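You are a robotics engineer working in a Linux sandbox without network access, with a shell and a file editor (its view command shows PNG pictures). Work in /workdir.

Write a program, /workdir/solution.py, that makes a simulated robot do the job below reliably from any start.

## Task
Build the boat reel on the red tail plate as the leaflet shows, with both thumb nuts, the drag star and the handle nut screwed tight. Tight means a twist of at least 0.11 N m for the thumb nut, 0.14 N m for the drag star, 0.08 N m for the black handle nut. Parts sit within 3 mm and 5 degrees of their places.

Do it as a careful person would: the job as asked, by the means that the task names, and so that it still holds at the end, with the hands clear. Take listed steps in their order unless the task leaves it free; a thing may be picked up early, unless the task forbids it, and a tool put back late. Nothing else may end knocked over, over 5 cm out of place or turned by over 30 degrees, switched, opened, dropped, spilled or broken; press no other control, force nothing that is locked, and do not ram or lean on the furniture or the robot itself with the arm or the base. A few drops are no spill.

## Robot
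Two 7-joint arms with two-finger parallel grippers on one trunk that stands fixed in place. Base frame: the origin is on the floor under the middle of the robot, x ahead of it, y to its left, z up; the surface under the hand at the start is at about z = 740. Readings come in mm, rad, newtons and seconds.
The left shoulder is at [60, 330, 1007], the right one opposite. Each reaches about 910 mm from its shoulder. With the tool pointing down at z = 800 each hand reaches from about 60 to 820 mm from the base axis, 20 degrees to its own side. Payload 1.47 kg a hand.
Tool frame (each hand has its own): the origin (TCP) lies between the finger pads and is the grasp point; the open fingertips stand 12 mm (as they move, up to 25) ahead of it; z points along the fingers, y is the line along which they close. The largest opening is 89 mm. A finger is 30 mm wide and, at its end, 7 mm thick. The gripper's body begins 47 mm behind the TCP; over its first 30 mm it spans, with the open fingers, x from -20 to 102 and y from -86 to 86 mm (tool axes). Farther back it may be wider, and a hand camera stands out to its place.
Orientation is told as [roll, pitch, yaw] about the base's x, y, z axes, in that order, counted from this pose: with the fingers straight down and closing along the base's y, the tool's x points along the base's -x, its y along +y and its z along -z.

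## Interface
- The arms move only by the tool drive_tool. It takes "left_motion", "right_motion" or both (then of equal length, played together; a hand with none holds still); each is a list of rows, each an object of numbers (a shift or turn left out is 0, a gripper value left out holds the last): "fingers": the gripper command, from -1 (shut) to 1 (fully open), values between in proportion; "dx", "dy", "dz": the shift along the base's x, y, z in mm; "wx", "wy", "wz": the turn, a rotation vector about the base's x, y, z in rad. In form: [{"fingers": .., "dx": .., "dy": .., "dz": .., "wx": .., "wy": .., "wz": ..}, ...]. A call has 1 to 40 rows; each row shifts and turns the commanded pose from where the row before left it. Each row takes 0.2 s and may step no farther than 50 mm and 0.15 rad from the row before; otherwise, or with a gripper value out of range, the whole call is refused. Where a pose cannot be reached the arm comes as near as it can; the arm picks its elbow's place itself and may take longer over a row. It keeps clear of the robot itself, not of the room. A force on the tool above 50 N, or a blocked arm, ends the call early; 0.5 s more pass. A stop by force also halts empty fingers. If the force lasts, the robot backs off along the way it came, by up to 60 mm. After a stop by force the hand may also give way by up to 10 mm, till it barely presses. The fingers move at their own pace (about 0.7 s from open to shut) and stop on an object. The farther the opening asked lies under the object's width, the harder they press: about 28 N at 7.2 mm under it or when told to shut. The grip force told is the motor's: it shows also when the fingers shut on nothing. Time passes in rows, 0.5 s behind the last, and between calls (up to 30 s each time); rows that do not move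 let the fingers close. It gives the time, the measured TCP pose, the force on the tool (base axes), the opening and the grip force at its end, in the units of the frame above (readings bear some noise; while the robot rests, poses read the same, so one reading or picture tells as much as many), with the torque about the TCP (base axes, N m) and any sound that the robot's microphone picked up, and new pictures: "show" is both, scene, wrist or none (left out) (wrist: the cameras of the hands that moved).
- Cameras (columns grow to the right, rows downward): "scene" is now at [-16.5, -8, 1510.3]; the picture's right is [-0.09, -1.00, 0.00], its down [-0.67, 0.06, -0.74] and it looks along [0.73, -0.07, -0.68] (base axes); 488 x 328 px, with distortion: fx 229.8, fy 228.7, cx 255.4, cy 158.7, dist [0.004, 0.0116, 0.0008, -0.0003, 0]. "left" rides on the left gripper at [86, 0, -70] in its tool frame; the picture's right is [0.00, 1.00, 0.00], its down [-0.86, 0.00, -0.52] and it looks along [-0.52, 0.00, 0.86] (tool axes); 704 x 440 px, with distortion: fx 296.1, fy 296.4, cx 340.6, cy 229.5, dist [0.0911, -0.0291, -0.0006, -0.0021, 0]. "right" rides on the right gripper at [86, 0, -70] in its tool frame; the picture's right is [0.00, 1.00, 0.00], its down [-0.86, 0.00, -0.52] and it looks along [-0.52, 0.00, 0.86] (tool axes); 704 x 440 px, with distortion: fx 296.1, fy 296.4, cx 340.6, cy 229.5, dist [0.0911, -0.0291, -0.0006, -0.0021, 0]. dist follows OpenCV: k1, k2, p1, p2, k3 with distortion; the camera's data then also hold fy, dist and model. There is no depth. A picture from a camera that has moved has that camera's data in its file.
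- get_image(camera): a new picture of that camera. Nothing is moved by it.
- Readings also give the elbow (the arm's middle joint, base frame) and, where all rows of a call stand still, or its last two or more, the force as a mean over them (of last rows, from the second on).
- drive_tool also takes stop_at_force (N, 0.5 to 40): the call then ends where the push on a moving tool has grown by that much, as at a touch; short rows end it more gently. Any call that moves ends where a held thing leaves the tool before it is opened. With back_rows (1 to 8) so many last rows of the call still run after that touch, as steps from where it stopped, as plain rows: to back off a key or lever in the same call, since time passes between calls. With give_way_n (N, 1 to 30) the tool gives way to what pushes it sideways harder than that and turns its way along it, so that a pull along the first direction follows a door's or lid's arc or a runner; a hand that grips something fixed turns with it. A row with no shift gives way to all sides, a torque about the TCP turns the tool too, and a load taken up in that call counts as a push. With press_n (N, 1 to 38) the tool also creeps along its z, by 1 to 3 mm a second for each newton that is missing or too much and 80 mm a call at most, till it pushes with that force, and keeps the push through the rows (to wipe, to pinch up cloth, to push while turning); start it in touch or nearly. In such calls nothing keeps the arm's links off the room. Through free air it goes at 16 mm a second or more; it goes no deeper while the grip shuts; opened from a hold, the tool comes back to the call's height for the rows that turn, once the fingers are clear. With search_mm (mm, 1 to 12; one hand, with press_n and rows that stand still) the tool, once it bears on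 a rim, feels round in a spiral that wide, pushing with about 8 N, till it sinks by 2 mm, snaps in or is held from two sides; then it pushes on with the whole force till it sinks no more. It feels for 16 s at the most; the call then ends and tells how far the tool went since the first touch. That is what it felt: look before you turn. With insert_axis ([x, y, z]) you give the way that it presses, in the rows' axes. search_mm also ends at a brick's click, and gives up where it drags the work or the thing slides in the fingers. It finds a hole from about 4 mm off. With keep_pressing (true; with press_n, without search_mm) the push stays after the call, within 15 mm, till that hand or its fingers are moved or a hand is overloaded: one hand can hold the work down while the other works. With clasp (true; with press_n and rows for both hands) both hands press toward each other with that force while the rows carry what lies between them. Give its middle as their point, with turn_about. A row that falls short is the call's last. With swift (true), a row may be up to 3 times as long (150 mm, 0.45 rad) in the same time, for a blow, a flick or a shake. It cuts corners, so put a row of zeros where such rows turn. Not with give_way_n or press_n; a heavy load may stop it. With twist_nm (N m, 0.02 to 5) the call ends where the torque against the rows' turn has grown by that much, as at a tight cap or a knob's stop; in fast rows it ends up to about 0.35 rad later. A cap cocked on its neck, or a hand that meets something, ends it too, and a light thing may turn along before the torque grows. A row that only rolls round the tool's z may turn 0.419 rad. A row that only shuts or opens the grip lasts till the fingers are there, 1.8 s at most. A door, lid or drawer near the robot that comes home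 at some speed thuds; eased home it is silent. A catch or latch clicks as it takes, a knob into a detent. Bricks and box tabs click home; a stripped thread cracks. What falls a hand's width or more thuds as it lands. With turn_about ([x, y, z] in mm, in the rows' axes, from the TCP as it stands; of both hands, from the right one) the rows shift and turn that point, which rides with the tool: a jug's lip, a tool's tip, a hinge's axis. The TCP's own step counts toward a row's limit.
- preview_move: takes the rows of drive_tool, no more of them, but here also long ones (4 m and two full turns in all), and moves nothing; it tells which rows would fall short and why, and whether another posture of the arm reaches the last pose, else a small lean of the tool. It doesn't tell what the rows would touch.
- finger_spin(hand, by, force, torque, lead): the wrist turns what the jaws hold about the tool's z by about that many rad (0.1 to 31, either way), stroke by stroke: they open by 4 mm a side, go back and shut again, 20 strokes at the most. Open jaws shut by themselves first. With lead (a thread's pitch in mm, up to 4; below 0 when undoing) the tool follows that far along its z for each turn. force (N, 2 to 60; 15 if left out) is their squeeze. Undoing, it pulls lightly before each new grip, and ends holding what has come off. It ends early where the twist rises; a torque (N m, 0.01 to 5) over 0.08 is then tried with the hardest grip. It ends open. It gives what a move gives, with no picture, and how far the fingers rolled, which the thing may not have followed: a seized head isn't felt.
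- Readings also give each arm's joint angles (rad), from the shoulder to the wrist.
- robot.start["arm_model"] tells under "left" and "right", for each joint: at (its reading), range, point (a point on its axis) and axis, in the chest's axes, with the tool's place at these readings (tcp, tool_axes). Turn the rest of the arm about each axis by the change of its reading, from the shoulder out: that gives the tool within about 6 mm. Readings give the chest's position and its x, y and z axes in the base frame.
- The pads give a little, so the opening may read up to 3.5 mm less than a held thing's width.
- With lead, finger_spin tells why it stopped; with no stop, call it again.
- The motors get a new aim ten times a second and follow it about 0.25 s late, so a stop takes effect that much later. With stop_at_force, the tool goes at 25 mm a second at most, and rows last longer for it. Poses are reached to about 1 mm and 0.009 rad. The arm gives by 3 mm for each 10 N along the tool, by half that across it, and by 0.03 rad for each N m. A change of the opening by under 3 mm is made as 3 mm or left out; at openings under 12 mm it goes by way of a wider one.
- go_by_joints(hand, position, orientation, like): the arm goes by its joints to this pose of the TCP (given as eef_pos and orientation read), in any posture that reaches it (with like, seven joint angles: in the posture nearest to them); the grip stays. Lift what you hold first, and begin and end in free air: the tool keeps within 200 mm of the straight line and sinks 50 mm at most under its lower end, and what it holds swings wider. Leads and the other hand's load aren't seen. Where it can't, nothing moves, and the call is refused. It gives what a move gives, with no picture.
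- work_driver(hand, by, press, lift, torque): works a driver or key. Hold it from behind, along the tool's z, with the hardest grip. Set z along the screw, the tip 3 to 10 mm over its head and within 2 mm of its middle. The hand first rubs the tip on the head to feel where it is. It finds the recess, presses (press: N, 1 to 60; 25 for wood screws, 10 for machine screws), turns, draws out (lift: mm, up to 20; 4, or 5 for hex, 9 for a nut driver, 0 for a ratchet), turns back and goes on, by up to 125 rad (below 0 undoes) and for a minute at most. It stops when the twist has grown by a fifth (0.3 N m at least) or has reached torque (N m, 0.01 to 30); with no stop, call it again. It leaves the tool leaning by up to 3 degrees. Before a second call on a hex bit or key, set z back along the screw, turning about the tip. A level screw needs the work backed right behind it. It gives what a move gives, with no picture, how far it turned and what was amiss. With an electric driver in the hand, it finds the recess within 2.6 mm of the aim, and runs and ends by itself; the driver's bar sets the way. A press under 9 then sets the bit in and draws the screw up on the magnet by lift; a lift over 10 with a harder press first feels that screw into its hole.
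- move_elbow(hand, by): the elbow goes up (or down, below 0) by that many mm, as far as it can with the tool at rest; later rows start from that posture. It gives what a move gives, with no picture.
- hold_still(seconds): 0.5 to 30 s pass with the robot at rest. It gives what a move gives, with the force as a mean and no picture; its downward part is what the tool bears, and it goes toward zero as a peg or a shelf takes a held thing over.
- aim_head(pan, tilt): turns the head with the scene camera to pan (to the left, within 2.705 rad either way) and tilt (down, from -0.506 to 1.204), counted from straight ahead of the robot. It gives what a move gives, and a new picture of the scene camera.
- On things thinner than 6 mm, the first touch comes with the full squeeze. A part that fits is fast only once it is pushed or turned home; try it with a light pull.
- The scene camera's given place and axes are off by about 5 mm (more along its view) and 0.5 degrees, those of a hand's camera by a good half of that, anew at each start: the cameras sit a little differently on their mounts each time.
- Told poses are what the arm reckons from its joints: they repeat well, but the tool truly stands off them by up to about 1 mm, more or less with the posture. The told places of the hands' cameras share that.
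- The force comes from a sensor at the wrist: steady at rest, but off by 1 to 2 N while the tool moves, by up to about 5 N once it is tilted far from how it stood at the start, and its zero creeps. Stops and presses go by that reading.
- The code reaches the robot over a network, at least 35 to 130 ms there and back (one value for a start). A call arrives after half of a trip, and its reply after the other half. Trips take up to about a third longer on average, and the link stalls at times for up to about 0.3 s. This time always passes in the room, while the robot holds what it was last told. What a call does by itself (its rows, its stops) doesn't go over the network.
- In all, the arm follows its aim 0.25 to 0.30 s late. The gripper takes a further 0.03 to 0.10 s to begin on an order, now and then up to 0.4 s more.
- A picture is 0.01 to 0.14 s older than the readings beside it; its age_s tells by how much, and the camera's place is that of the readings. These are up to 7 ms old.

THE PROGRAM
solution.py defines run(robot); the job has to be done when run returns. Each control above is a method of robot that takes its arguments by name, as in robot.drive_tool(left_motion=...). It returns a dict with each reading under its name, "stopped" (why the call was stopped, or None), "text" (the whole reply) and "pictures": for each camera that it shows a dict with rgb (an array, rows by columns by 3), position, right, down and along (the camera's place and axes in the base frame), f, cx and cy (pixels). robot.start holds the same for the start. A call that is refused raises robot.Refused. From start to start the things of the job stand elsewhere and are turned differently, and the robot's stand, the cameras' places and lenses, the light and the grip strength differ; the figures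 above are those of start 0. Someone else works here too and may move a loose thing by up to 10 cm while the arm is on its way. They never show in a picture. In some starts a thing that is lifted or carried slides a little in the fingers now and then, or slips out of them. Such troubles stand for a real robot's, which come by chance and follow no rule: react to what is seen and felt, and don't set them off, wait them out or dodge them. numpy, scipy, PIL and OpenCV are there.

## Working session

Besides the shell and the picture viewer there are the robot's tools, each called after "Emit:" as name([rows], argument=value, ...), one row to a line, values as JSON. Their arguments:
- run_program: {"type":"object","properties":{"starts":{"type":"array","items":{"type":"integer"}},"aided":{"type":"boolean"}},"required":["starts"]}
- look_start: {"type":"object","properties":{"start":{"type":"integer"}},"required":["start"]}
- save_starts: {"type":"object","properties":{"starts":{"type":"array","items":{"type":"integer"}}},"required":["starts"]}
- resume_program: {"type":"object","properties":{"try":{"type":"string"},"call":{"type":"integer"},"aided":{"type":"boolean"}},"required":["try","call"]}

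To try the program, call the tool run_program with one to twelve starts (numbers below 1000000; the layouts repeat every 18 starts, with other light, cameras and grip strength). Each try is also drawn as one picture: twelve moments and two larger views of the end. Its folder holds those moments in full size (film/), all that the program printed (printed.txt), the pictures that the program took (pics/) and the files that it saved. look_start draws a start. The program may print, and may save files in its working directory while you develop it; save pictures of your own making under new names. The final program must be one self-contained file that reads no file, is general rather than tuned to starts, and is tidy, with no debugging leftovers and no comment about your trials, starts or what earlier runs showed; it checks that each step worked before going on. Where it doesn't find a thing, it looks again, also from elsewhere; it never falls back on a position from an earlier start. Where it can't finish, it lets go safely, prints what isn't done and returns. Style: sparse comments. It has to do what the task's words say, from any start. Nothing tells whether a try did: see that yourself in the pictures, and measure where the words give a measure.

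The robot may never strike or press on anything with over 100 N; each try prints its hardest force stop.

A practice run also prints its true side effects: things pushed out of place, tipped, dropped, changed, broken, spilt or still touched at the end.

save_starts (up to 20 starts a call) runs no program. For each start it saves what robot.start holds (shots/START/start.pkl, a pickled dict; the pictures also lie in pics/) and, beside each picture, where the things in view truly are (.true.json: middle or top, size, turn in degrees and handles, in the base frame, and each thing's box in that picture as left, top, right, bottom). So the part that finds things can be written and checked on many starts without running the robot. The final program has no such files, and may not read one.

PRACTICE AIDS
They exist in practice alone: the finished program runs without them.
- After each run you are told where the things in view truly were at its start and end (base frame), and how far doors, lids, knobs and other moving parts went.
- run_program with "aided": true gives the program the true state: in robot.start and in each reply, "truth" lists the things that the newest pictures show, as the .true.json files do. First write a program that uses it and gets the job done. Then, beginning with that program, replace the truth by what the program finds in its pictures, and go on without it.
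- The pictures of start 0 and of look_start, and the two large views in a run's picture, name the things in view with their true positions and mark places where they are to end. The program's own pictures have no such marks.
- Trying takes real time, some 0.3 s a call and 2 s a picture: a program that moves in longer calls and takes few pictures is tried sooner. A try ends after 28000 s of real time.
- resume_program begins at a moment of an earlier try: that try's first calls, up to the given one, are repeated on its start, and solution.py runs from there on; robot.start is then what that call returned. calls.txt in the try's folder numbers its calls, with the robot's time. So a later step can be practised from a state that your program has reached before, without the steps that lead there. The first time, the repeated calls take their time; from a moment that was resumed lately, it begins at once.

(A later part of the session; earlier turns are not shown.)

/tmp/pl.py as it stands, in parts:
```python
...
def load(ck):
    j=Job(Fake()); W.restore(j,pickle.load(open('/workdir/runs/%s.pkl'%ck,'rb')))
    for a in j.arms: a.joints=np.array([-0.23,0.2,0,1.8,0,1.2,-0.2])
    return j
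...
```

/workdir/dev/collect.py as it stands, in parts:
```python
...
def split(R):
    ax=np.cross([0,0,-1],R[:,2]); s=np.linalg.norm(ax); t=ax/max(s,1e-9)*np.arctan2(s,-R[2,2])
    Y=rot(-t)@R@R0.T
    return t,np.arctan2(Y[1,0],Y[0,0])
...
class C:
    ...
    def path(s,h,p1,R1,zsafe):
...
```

View /workdir/v/ends032.png

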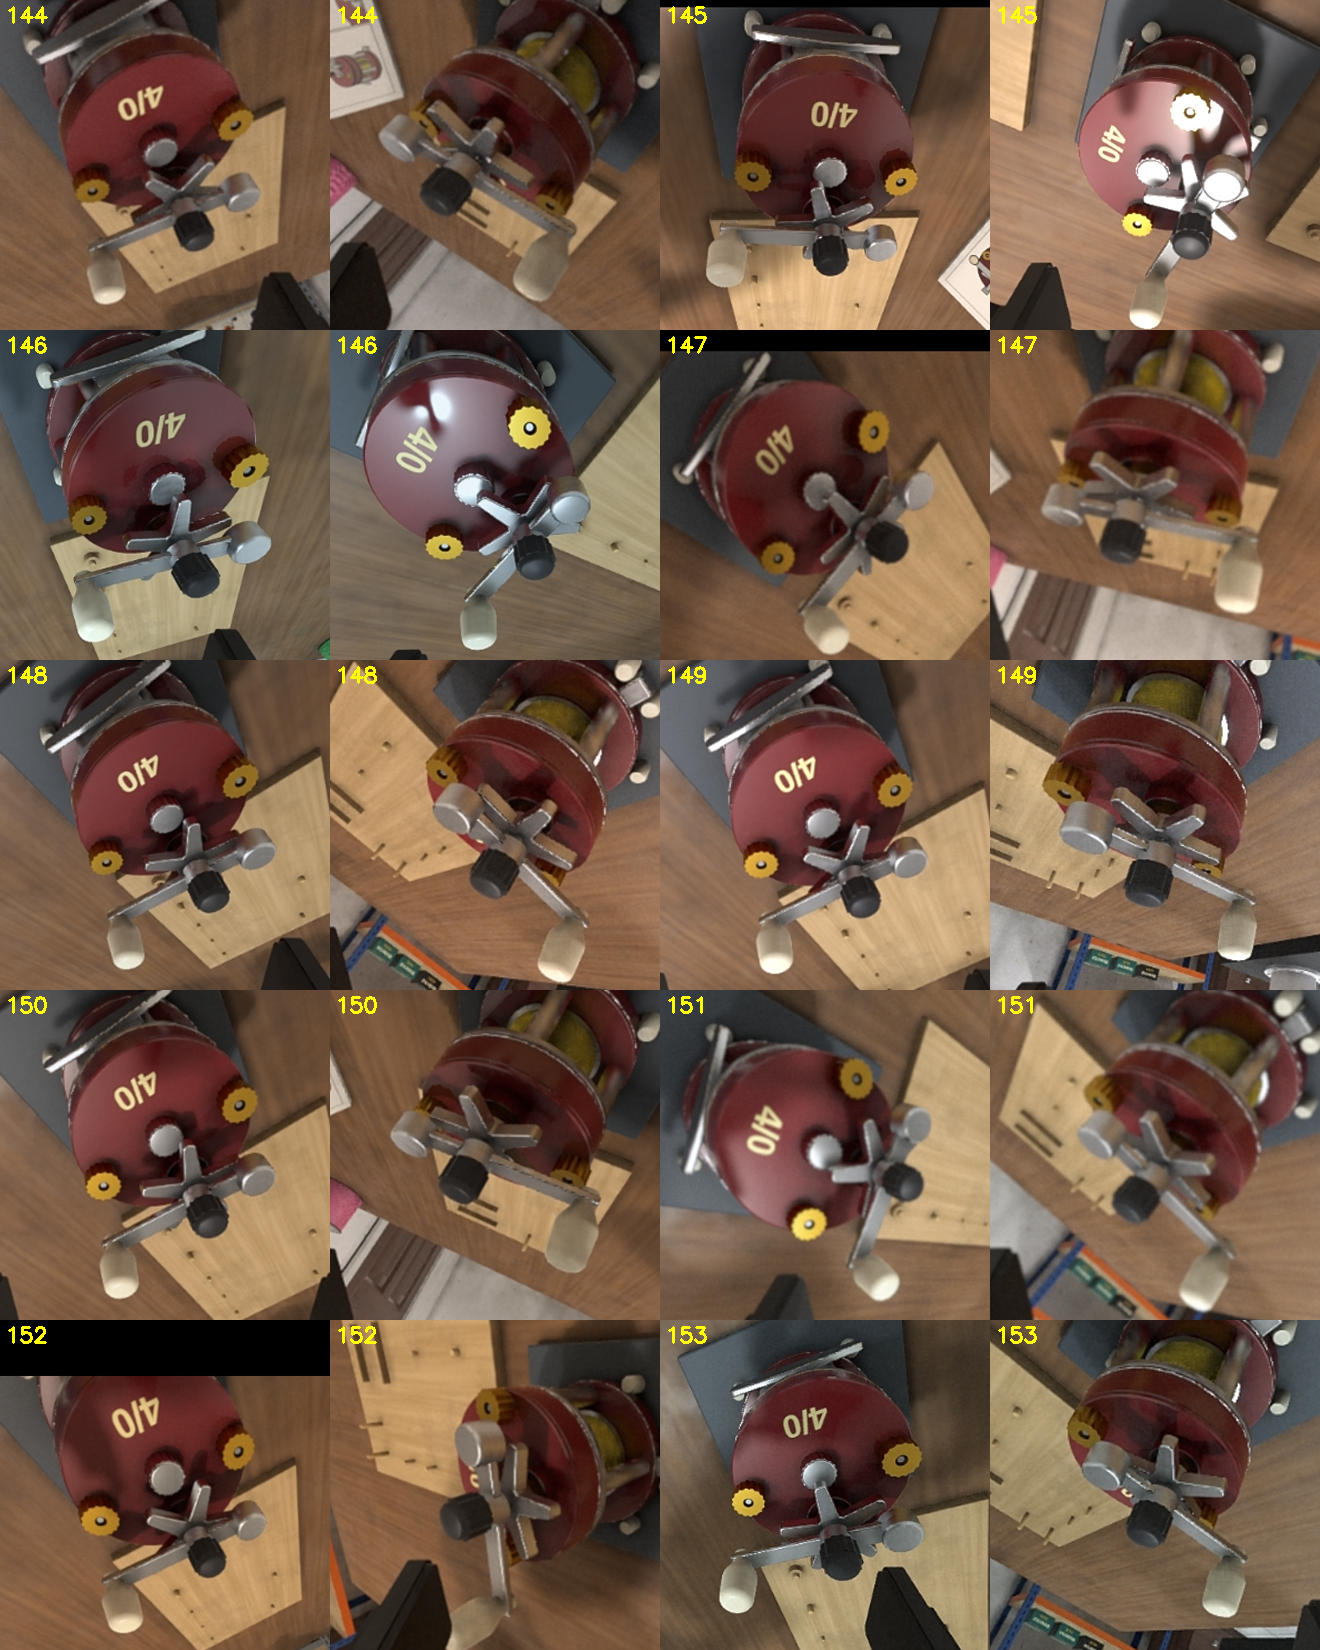

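```bash
cd /workdir; cat runs/032_start148/pics/$(ls runs/032_start148/pics | grep json | sed -n 60p); echo; for n in 144 148 153; do ls -l --time-style=+%H:%M runs/032_start$n/pics | awk 'NR==2{print $6} END{print $6}' | xargs echo $n; done; cat > /tmp/tl.py <<'EOF'
import glob,os,json,numpy as np,collections
for n in range(144,154):
    fs=[f for f in glob.glob(f'runs/032_start{n}/pics/*.json') if 'scene' not in f and 'true' not in f]
    by=collections.defaultdict(list)
    for f in fs: by[int(os.path.basename(f).split('_')[0])].append(f)
    ks=sorted(by); z=lambda k:json.load(open(by[k][0]))['position'][2]
    sw=[k for k in ks if z(k)>995 and abs(json.load(open(by[k][0]))['right'][0])<0.03 and abs(json.load(open(by[k][0]))['right'][2])<0.03 and k>45]
    print(n,len(fs),'later sweep pictures:',sw)
EOF
python3 /tmp/tl.py
```

```text
{"position": [577.8, 156.6, 912.4], "right": [0.5442, -0.8389, -0.0018], "down": [-0.7537, -0.4899, 0.4381], "along": [-0.3684, -0.2371, -0.8989], "f": 296.1, "cx": 340.6, "cy": 229.5, "fy": 296.4, "dist": [0.0911, -0.0291, -0.0006, -0.0021, 0], "model": "radial", "age_s": 0.044}
144 00:00 00:00
148 00:00 00:00
153 00:00 00:00
144 117 later sweep pictures: [90, 734, 749]
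145 135 later sweep pictures: [651]
146 128 later sweep pictures: [644]
147 116 later sweep pictures: [84, 668]
148 225 later sweep pictures: [103, 218, 219, 220, 221, 222, 223, 225, 226, 227, 228, 229, 230, 284, 285, 286, 288, 289, 290, 291, 292, 293, 294, 295, 296, 779]
149 144 later sweep pictures: [193, 199, 709]
150 115 later sweep pictures: [185, 192, 634]
151 129 later sweep pictures: [674]
152 130 later sweep pictures: [678]
153 140 later sweep pictures: [689]
```

```bash
cd /workdir; cat dev/mkself.py dev/mkexp.py; sed -n 1,140p dev/wrap.py | cut -c1-210
```

```text
"""Writes a self-contained solution.py with the logging wrapper embedded."""
import sys; sys.path.insert(0,'/workdir/dev')
from build import build
sol=build(); rec=open('/workdir/dev/rec.py').read(); wrap=open('/workdir/dev/wrap.py').read().replace("sys.path.insert(0,'/workdir/dev')\n","")
rec=rec[:rec.index('def stream')]
a=wrap.index('    if ckpt:\n'); b=wrap.index('    try: sol.run(R)'); wrap=wrap[:a]+wrap[b:]
open('/workdir/solution.py','w').write(f'''import os, sys, types
for k in ('OMP_NUM_THREADS','OPENBLAS_NUM_THREADS'): os.environ[k]='1'
def load(name, source):
    sys.modules[name] = module = types.ModuleType(name)
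    exec(compile(source, name, 'exec'), module.__dict__)
    return module
load('sol', {sol!r})
load('rec', {rec!r})
wrap = load('wrap', {wrap!r})
def run(robot): wrap.main(robot,{sys.argv[1] if sys.argv[1:] else ''})
''')
import re
s=open('/workdir/dev/mkself.py').read().replace("open('/workdir/solution.py','w')","wrap+=open('/workdir/dev/exp.py').read()\nopen('/workdir/solution.py','w')")
exec(s)
"""Dev wrapper: logs calls and internal steps, checkpoints the Job, supports resume."""
import sys,os,pickle,time,json,traceback,shutil
for k in ('OMP_NUM_THREADS','OPENBLAS_NUM_THREADS'): os.environ[k]='1'
sys.path.insert(0,'/workdir/dev')
import numpy as np, cv2
cv2.setNumThreads(1)
import sol
from sol import *
from rec import Rec
np.set_printoptions(precision=1,suppress=True,linewidth=220)
TN={'spool':'yellow spool','foot':'reel foot','pillar':'frame pillar','bridge plate':'bridge plate','pinion':'steel pinion','main gear':'brass main gear','drag washer':'black drag washer','spacer':'brass spacer
R=None; TRUTH=[[]]; JOB=[None]
def note(*a): R.note('#',*a)
def f(v,d=1): return ' '.join('%.*f'%(d,a) for a in np.ravel(v))
def terr(p,T):
    if T is None: return 'None'
    c=apply(T,p.shape.centre); s='[%s] t%.0f y%.0f'%(f(c),np.degrees(tilt_of(T)),np.degrees(yaw_of(T)))
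    ts=[t for t in TRUTH[0] if t['name']==TN[p.name]]
    if not ts: return s
    t=min(ts,key=lambda t:norm(t['centre']-c))
    return s+' TRUE d[%s] t%d y%d z%.0f'%(f(t['centre']-c),t['tilt'],np.degrees(wrap(np.radians(t['yaw']+(0 if p.spins==5 else 90)))),t['foot_top_z'][0])
def desc(arm,T):
    l,y=lean_and_yaw(T); sp,ro,be=arm.posture(T); return '[%s ln%.0f sp%.0f ro%.1f]'%(f(T[:3,3],0),np.degrees(norm(l)),sp,ro)
def state(j):
    ix=lambda p:None if p is None else j.parts.index(p)
    d={k:v for k,v in j.__dict__.items() if k not in('robot','parts','built','planks','arms','busy','views','rng')}
    return dict(d=d,poses=[p.pose for p in j.parts],built=[ix(p) for p in j.built],planks=[T for _,T in j.planks],busy=j.busy and j.busy.name,rng=j.rng,
        arms=[dict(aim=a.aim,fix=a.camera.fix,white=a.camera.white,held=ix(a.held),grip=a.grip) for a in j.arms])
def restore(j,s):
    j.__dict__.update(s['d']); j.rng=s['rng']
    for p,T in zip(j.parts,s['poses']): p.pose=T
    j.built=[j.parts[i] for i in s['built']]; j.planks=list(zip(PLANKS.values(),s['planks']))
    for a,t in zip(j.arms,s['arms']):
        a.aim,a.grip=t['aim'],t['grip']; a.camera.fix,a.camera.white=t['fix'],t['white']; a.held=None if t['held'] is None else j.parts[t['held']]
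        if a.name==s['busy']: j.busy=a
def hook(cls,name,after=None,before=None):
    if not hasattr(cls,name): return
    g=getattr(cls,name)
    def h(*a,**k):
        b=before(*a,**k) if before else None; t=time.process_time()
        r=g(*a,**k)
        if after:
            try: after(r,b,time.process_time()-t,*a,**k)
            except Exception: note('hook error',name,traceback.format_exc())
        return r
    setattr(cls,name,h)
def ck(j,p):
    R.tag=p.name.replace(' ','_'); pickle.dump(state(j),open('ck%d.pkl'%R.n,'wb')); note('FIT',p.name,'call',R.n)
    if len(j.built)>=STOP[0]: raise Stuck('dev stop')
STOP=[99]
def take(j,reply):
    if reply.get('pictures') and 'truth' in reply: TRUTH[0]=reply['truth']
    if 'out of reach' in reply['text']: note('REACH',[f(a.joints,2) for a in j.arms if a is j.busy])
def tail_err(j):
    ts=[t for t in TRUTH[0] if t['name']=='tail plate']
    return '[%s] y%.1f'%(f(j.tail[:3,3]),np.degrees(yaw_of(j.tail)))+(' TRUE %s y%d z%d'%(f(np.array(ts[0]['centre'][:2])+[0,6],0),ts[0]['yaw']+90,ts[0]['foot_top_z'][0]) if ts else '')
hook(Job,'fit',before=ck)
hook(Rig,'take',before=take)
hook(Job,'survey',lambda r,b,t,j:[note('SURVEY %.0fs'%t,tail_err(j),*[f(a.camera.fix*[1,1,1,1e3,1e3,1e3,1e3]) for a in j.arms])]+[note('  ',p.name,terr(p,p.pose)) for p in j.parts])
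hook(Job,'inspect',lambda r,b,t,j,p:note('INSPECT %.0fs'%t,p.name,r,terr(p,p.pose)))
hook(Job,'plan',lambda P,b,t,j,p,*a:note('PLAN NONE') if not P else note('PLAN %.0fs'%t,p.name,P.arm.name,'PARK' if P.parks else '','c%.1f'%P.cost,desc(P.arm,P.start@P.grasp),desc(P.arm,P.goal@P.grasp),'goal z%
hook(Job,'pick',lambda r,b,t,j,p,P:note('PICK',r))
hook(Job,'go',lambda r,b,t,j,a,T,*x,**k:r or note('GO FAILED',desc(a,T),f(a.joints,2)))
hook(Job,'refit_grip',lambda r,b,t,j,a,*x:note('GRIP moved',f(twist_of(inv(b)@a.grip)*[1,1,1,57,57,57]),'e%.2f n%.0f'%edge_fit(a.held.shape,a.tool@a.grip,j.views),terr(a.held,a.tool@a.grip)),lambda j,a,*x:a.gri
hook(Job,'refit_reel',lambda r,b,t,j,*x:note('REEL',tail_err(j)))
hook(Job,'insert',lambda r,b,t,j,a,L:note('INSERT',r,a.held and 'h%.1f'%(inv(j.tail@a.held.seat)@a.tool@a.grip)[2,3]))
hook(Job,'height_on_rod',lambda r,b,t,j,p,*a:note('HEIGHT',r,terr(p,p.pose)))
hook(Job,'screw',lambda r,b,t,j,p,*a:note('SCREWED',r,terr(p,p.pose)))
hook(Job,'bites',lambda r,b,t,j,a,w,o:note('BITES',r,'w%.1f'%w[2],o))
hook(Job,'caught',lambda r,b,t,j,a,w:note('CAUGHT',r,'h%.1f'%(inv(j.tail@a.held.seat)@a.tool@a.grip)[2,3]))
def slid(r,b,t,j,a,goal,step,force=None,**k):
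    if step==1.2 and a.held: note('peck h%.1f'%(inv(j.tail@a.held.seat)@a.tool@a.grip)[2,3],'at',f(((inv(j.tail@a.held.seat)@a.tool@a.grip))[:2,3]),'F',f(a.force),'' if r else 'STOP')
hook(Job,'slide',slid)
hook(Job,'crank_yaw',lambda r,b,t,j,p:note('CRANK %.1f %.0fs'%(np.degrees(r),t),terr(p,p.pose),tail_err(j)))
def skew(deg):
    g=Job.insert
    Job.insert=lambda j,a,L:g(j,a,L@turn(z=np.radians(deg)) if a.held.name=='crank' else L)
    h=Job.height_on_rod
    def hr(j,p,x):
        if p.name!='crank': return h(j,p,x)
        s=p.seat; p.seat=s@turn(z=np.radians(deg)); r=h(j,p,x); p.seat=s; return r
    Job.height_on_rod=hr
hook(Job,'stroke',lambda r,b,t,j,a,ax,an,st,*x,**k:note('stroke %.2f/%.2f'%(r,an),st,k.get('twist_nm',''),'STOP' if j.stopped else '',f(ax[:2]),'F',f(a.force)))
hook(Job,'tighten',lambda r,b,t,j,*a:note('TIGHTEN %.2f rad %.3f'%r))
def traced(name):
    g=getattr(Job,name)
    def h(j):
        try: return g(j)
        except Exception as e:
            note(traceback.format_exc()); pickle.dump(state(j),open('ck%d.pkl'%R.n,'wb'))
            if 'be found' in str(e) and j.planks:
                views=[]; note('EXTRA VIEWS')
                for k in range(6): j.view(apply(j.tail,(0,0,50)),160,views)
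            raise
    setattr(Job,name,h)
traced('build'); traced('finish')
hook(sol,'plan_strokes',lambda S,b,t,p,seat,*a:note('STROKES',S and (S[0].name,'%.0f deg'%np.degrees(S[2]-S[3]),desc(S[0],seat@turn(z=S[2])@S[1]))))
def induce(seed,count,minutes):
    rng=np.random.default_rng(seed); t0=time.time(); todo=set(int(k) for k in (seed[1]*4+np.array([0,2,5,7,10,13])[:count])%15); pend=[]; lost=[None,None]
    note('WILL DROP',sorted(todo))
    def before(j,a,L):
        i=j.parts.index(a.held)
        if time.time()-t0>minutes*60: raise Stuck('dev time')
        if i in todo:
            todo.discard(i); lo,hi=[(4,25),(25,75),(75,300)][rng.choice(3,p=[.35,.4,.25])]; pend[:]=[a,rng.uniform(lo,hi)]
    hook(Job,'insert',before=before)
    plain=R.__getattr__('drive_tool')
    def drive_tool(**k):
        if not pend or not k.get('swift') or pend[0].name+'_motion' not in k:
            r=plain(**k)
        else:
            a,dist=pend; pend.clear(); key=a.name+'_motion'; rows=k[key]
            d=np.array([[r['dx'],r['dy']] for r in rows]); rest=norm(d[::-1].cumsum(0)[::-1],axis=1); dist=min(dist,0.9*rest[0])
            i=int(np.flatnonzero(rest>dist)[-1]); nxt=rest[i+1] if i+1<len(rest) else 0; u=(rest[i]-dist)/(rest[i]-nxt)
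            k[key]=rows[:i]+[{c:v*u for c,v in rows[i].items()},{'fingers':min((a.held.width+7)/44.4-1,1)}]; k['show']='none'
            note('INDUCED DROP',a.held.name,'%.0f mm before'%dist); plain(**k); lost[:]=a.held,None
            r=dict(plain(**{key:[{'fingers':-1}]})); r['stopped']='induced'
        if lost[0] and r.get('pictures'):
            now=[(t['centre'],t['tilt']) for t in r.get('truth',[]) if t['name']==TN[lost[0].name]]
            if now and str(now)!=lost[1] and not any(a.held for a in JOB[0].arms) and lost[0] not in JOB[0].built: lost[1]=str(now); note('LIES',lost[0].name,now)
        return r
    R.drive_tool=drive_tool
hook(Job,'__init__',lambda r,b,t,j,*a:JOB.__setitem__(0,j))
def main(robot,ckpt=None,stop=99,skews={},drops={}):
    global R
    n=int(os.getcwd().split('start')[-1].split('/')[0] or 0)
    if n in skews: skew(skews[n])
    STOP[0]=stop
    R=Rec(robot,int(ckpt.split('/ck')[1]) if ckpt else 0)
    if n in drops: induce([n,drops[n]],6,115)
    if ckpt:
        R.start={**robot.start,'pictures':pickle.load(open('/workdir/shots/0/start.pkl','rb'))['pictures']}
        hook(Job,'__init__',lambda r,b,t,j,*a:restore(j,pickle.load(open('/workdir/runs/%s.pkl'%ckpt,'rb'))))
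    try: sol.run(R)
    except Exception: note(traceback.format_exc()); print(traceback.format_exc()[-600:])
    note('END cpu %.0f'%time.process_time())
```

```bash
cd /workdir; cat > /tmp/mont.py <<'EOF'
import glob,os,sys,json,cv2,numpy as np
out,n,a,b=sys.argv[1],*map(int,sys.argv[2:5]); W=int(sys.argv[5]) if sys.argv[5:] else 280; cols=1680//W
fs=sorted([f for f in glob.glob(f'runs/032_start{n}/pics/*.png') if 'scene' not in f],key=lambda f:int(os.path.basename(f).split('_')[0]))
k=lambda f:int(os.path.basename(f).split('_')[0])
ks=[k(f) for f in fs]
T=[]
for f in fs:
    if a<=k(f)<=b and ks.count(k(f))==1:
        t=cv2.resize(cv2.imread(f),(W,W*5//8),interpolation=cv2.INTER_AREA); cv2.putText(t,os.path.basename(f)[:-4],(4,16),0,0.5,(0,255,255),2); T.append(t)
print(len(T)); T+=[T[0]*0]*(-len(T)%cols)
cv2.imwrite(f'v/{out}.png',np.vstack([np.hstack(T[i:i+cols]) for i in range(0,len(T),cols)]))
EOF
python3 /tmp/mont.py m148 148 185 335 240; for n in $(seq 144 153); do echo -n "$n: "; ls runs/032_start$n/pics | grep png | grep -v scene | cut -d_ -f1 | sort -n | uniq | awk '$1>40' | tr '\n' ' '; echo; done
```

```text
45
144: 046 054 056 057 058 059 065 081 082 083 084 090 098 099 100 101 107 114 115 116 118 123 129 130 131 133 134 139 145 146 147 148 150 155 162 163 164 165 171 180 182 183 184 189 196 197 198 199 205 262 263 264 265 271 282 467 468 469 474 495 597 632 663 664 665 670 677 727 728 729 734 749 750 752 753 754 759 770 824 825 
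145: 047 055 057 058 061 062 068 073 074 076 077 084 085 086 087 089 090 092 094 100 104 106 107 108 114 121 122 123 124 130 137 138 139 140 146 153 154 155 156 162 168 169 170 173 174 180 185 186 188 189 190 195 204 205 206 207 213 219 220 221 223 228 235 236 237 238 243 253 254 257 258 264 274 378 379 381 386 396 499 530 561 562 563 568 575 626 627 628 633 651 652 653 655 657 662 673 730 731 
146: 042 049 056 057 059 060 062 068 073 074 076 078 079 085 091 094 095 096 102 110 111 112 113 119 132 134 135 136 142 147 148 150 151 156 162 163 164 165 166 172 179 180 181 182 188 194 196 198 199 204 211 212 213 214 220 230 231 232 233 238 249 375 376 377 383 393 491 522 552 553 555 556 561 568 628 629 630 636 644 645 646 647 648 654 655 656 657 658 664 675 728 729 
147: 046 054 056 057 060 066 074 075 077 078 084 092 093 094 095 101 108 109 110 112 117 123 124 126 127 132 138 139 140 141 143 148 155 156 158 160 165 172 173 174 176 177 182 189 190 191 192 198 214 215 216 217 222 233 386 387 388 393 403 506 555 586 587 588 593 604 653 654 655 660 668 669 670 671 672 677 688 769 770 
148: 046 054 056 057 060 063 069 074 075 076 078 079 085 091 092 096 097 103 111 112 113 114 120 132 133 134 135 141 147 148 149 150 156 161 162 163 165 166 171 178 179 180 182 187 194 196 197 198 199 205 207 208 210 211 212 215 216 218 219 220 221 222 223 225 226 227 228 229 230 233 234 235 241 242 243 250 251 253 258 261 262 268 269 271 279 280 282 284 285 286 288 289 290 291 292 293 294 295 296 299 300 301 307 308 311 312 318 319 322 327 328 329 336 337 339 341 346 350 352 353 354 359 365 366 367 368 374 380 381 382 383 384 390 394 395 396 397 402 413 516 517 518 523 535 637 667 698 699 700 705 715 764 765 766 771 779 780 781 782 783 788 801 859 861 
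149: 042 050 051 052 054 055 061 069 070 072 073 079 086 087 088 089 095 102 103 104 106 111 119 120 121 122 128 133 136 137 138 139 145 150 151 153 154 155 161 167 168 170 171 176 183 184 185 186 187 193 199 200 201 203 208 242 275 279 280 282 283 288 298 299 300 301 306 319 422 423 424 430 431 432 433 434 435 441 443 444 446 448 449 450 451 457 467 569 600 630 631 632 638 645 693 694 695 701 709 710 711 712 713 718 729 783 785 
150: 041 048 056 057 059 060 066 074 075 076 078 084 092 093 094 095 101 109 110 111 112 118 124 125 126 127 133 142 144 145 146 149 154 161 162 163 164 170 177 178 179 180 185 192 193 196 197 202 250 251 252 253 258 269 373 374 375 380 391 493 524 555 556 557 562 573 622 623 624 629 634 635 636 637 638 643 655 708 709 
151: 047 055 057 058 059 066 073 074 075 077 083 090 091 093 094 100 123 125 127 128 134 140 142 143 144 150 159 160 162 163 165 170 183 184 187 188 193 200 201 202 203 209 216 217 218 219 224 256 257 258 259 264 275 379 380 381 386 397 499 530 561 562 563 568 576 626 627 628 633 674 675 676 677 678 683 687 688 689 691 692 698 702 703 704 706 707 712 722 782 783 789 790 
152: 046 054 055 057 058 064 072 073 074 076 082 123 124 126 127 133 140 141 142 143 149 155 156 157 158 164 172 174 175 176 177 183 190 191 192 193 198 205 207 208 210 215 222 223 224 225 226 232 245 246 248 249 250 251 252 253 259 280 384 385 386 391 412 515 545 577 578 579 585 607 657 658 659 664 678 679 680 682 683 688 690 691 692 694 695 696 697 699 701 706 716 769 770 
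153: 046 054 056 057 060 066 074 075 076 079 085 092 093 095 097 103 114 115 116 117 123 129 130 131 132 138 153 154 157 158 160 161 163 168 175 176 177 179 184 191 192 193 194 199 206 207 208 209 215 225 226 227 228 229 235 239 240 241 242 248 258 377 378 379 385 430 533 564 594 595 596 602 606 607 608 609 614 628 676 677 678 684 689 690 691 692 693 698 702 703 704 705 706 712 716 717 718 721 723 728 738 794 795 
```

View /workdir/v/m148.png

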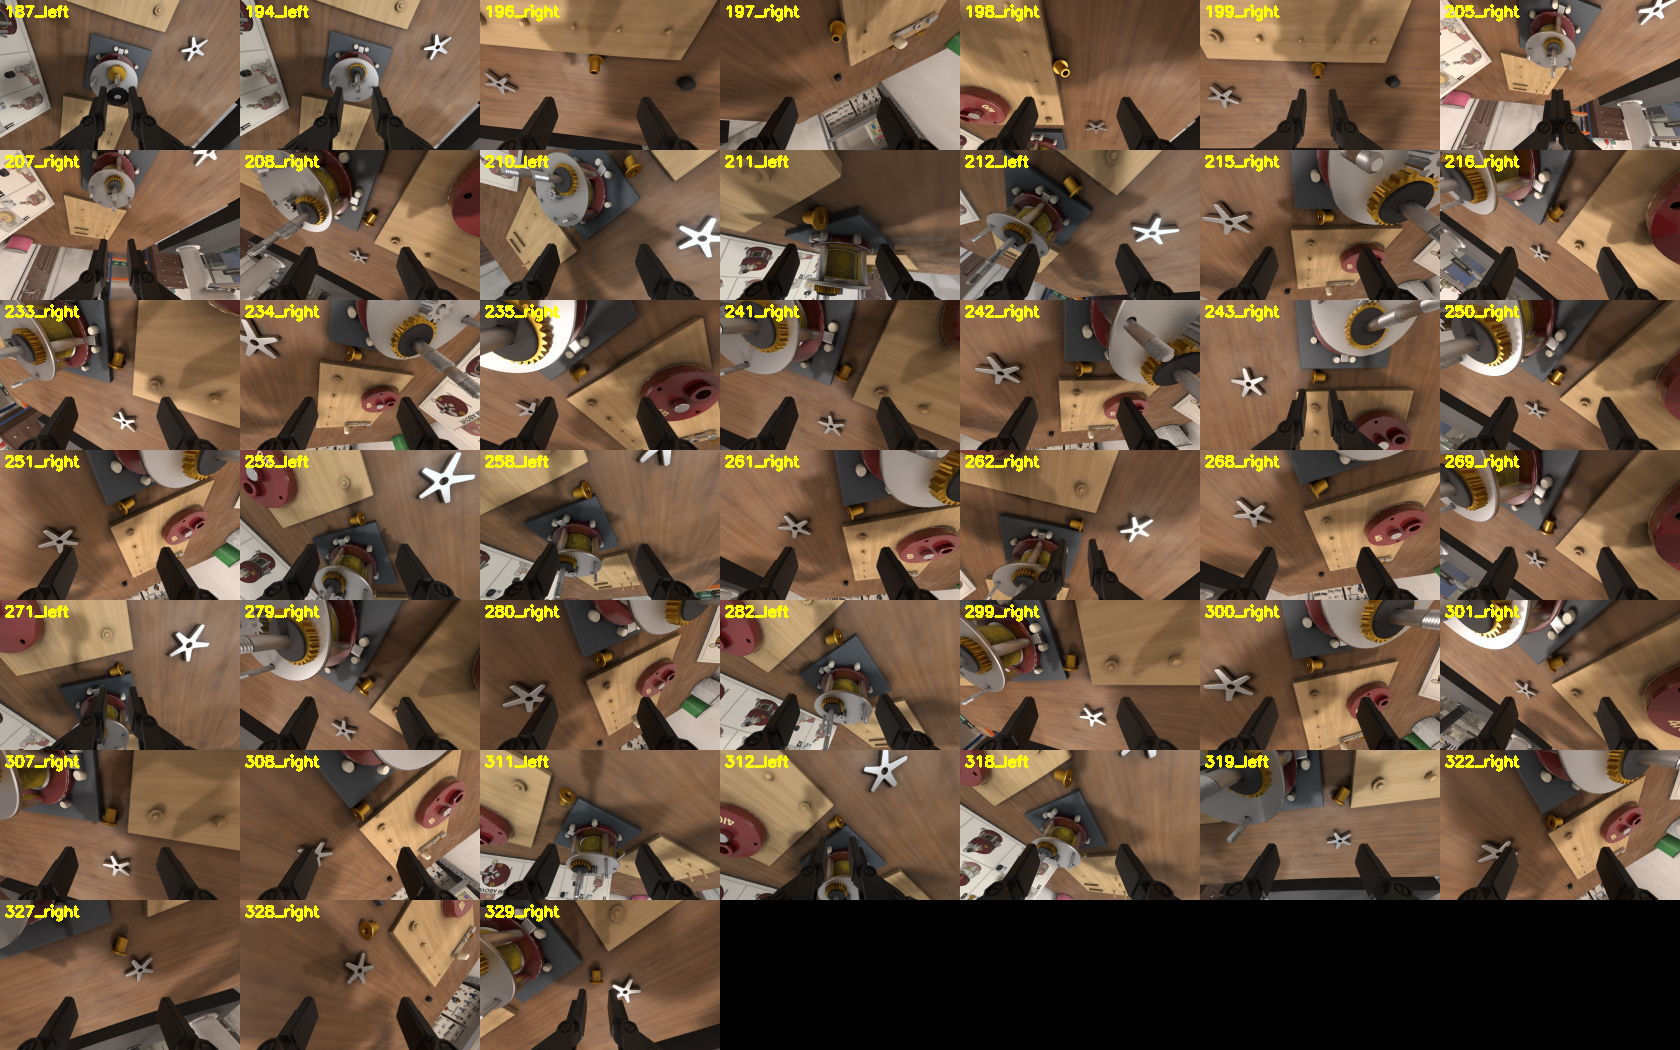

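```bash
cd /workdir; cat > /tmp/mont2.py <<'EOF'
import glob,os,sys,json,cv2,numpy as np
out=sys.argv[1]; W=240; cols=7; rows=[]
k=lambda f:int(os.path.basename(f).split('_')[0])
for spec in sys.argv[2:]:
    n,a,b=map(int,spec.split(':')); T=[]
    for f in sorted([f for f in glob.glob(f'runs/032_start{n}/pics/*.png') if 'scene' not in f],key=k):
        if a<=k(f)<=b:
            t=cv2.resize(cv2.imread(f)[20:380,64:640],(W,150),interpolation=cv2.INTER_AREA); cv2.putText(t,f'{n}:{k(f)}',(4,16),0,0.55,(0,255,255),2); T.append(t)
    T+=[T[0]*0]*(-len(T)%cols); rows+=[np.hstack(T[i:i+cols]) for i in range(0,len(T),cols)]
cv2.imwrite(f'v/{out}.png',np.vstack(rows))
EOF
python3 /tmp/mont2.py mA 146:646:675 149:422:467 151:676:722 152:680:716; python3 /tmp/mont2.py mB 153:225:258 153:594:628 153:691:738 145:84:100 145:168:195 152:245:280
```

```text
(no output)
```

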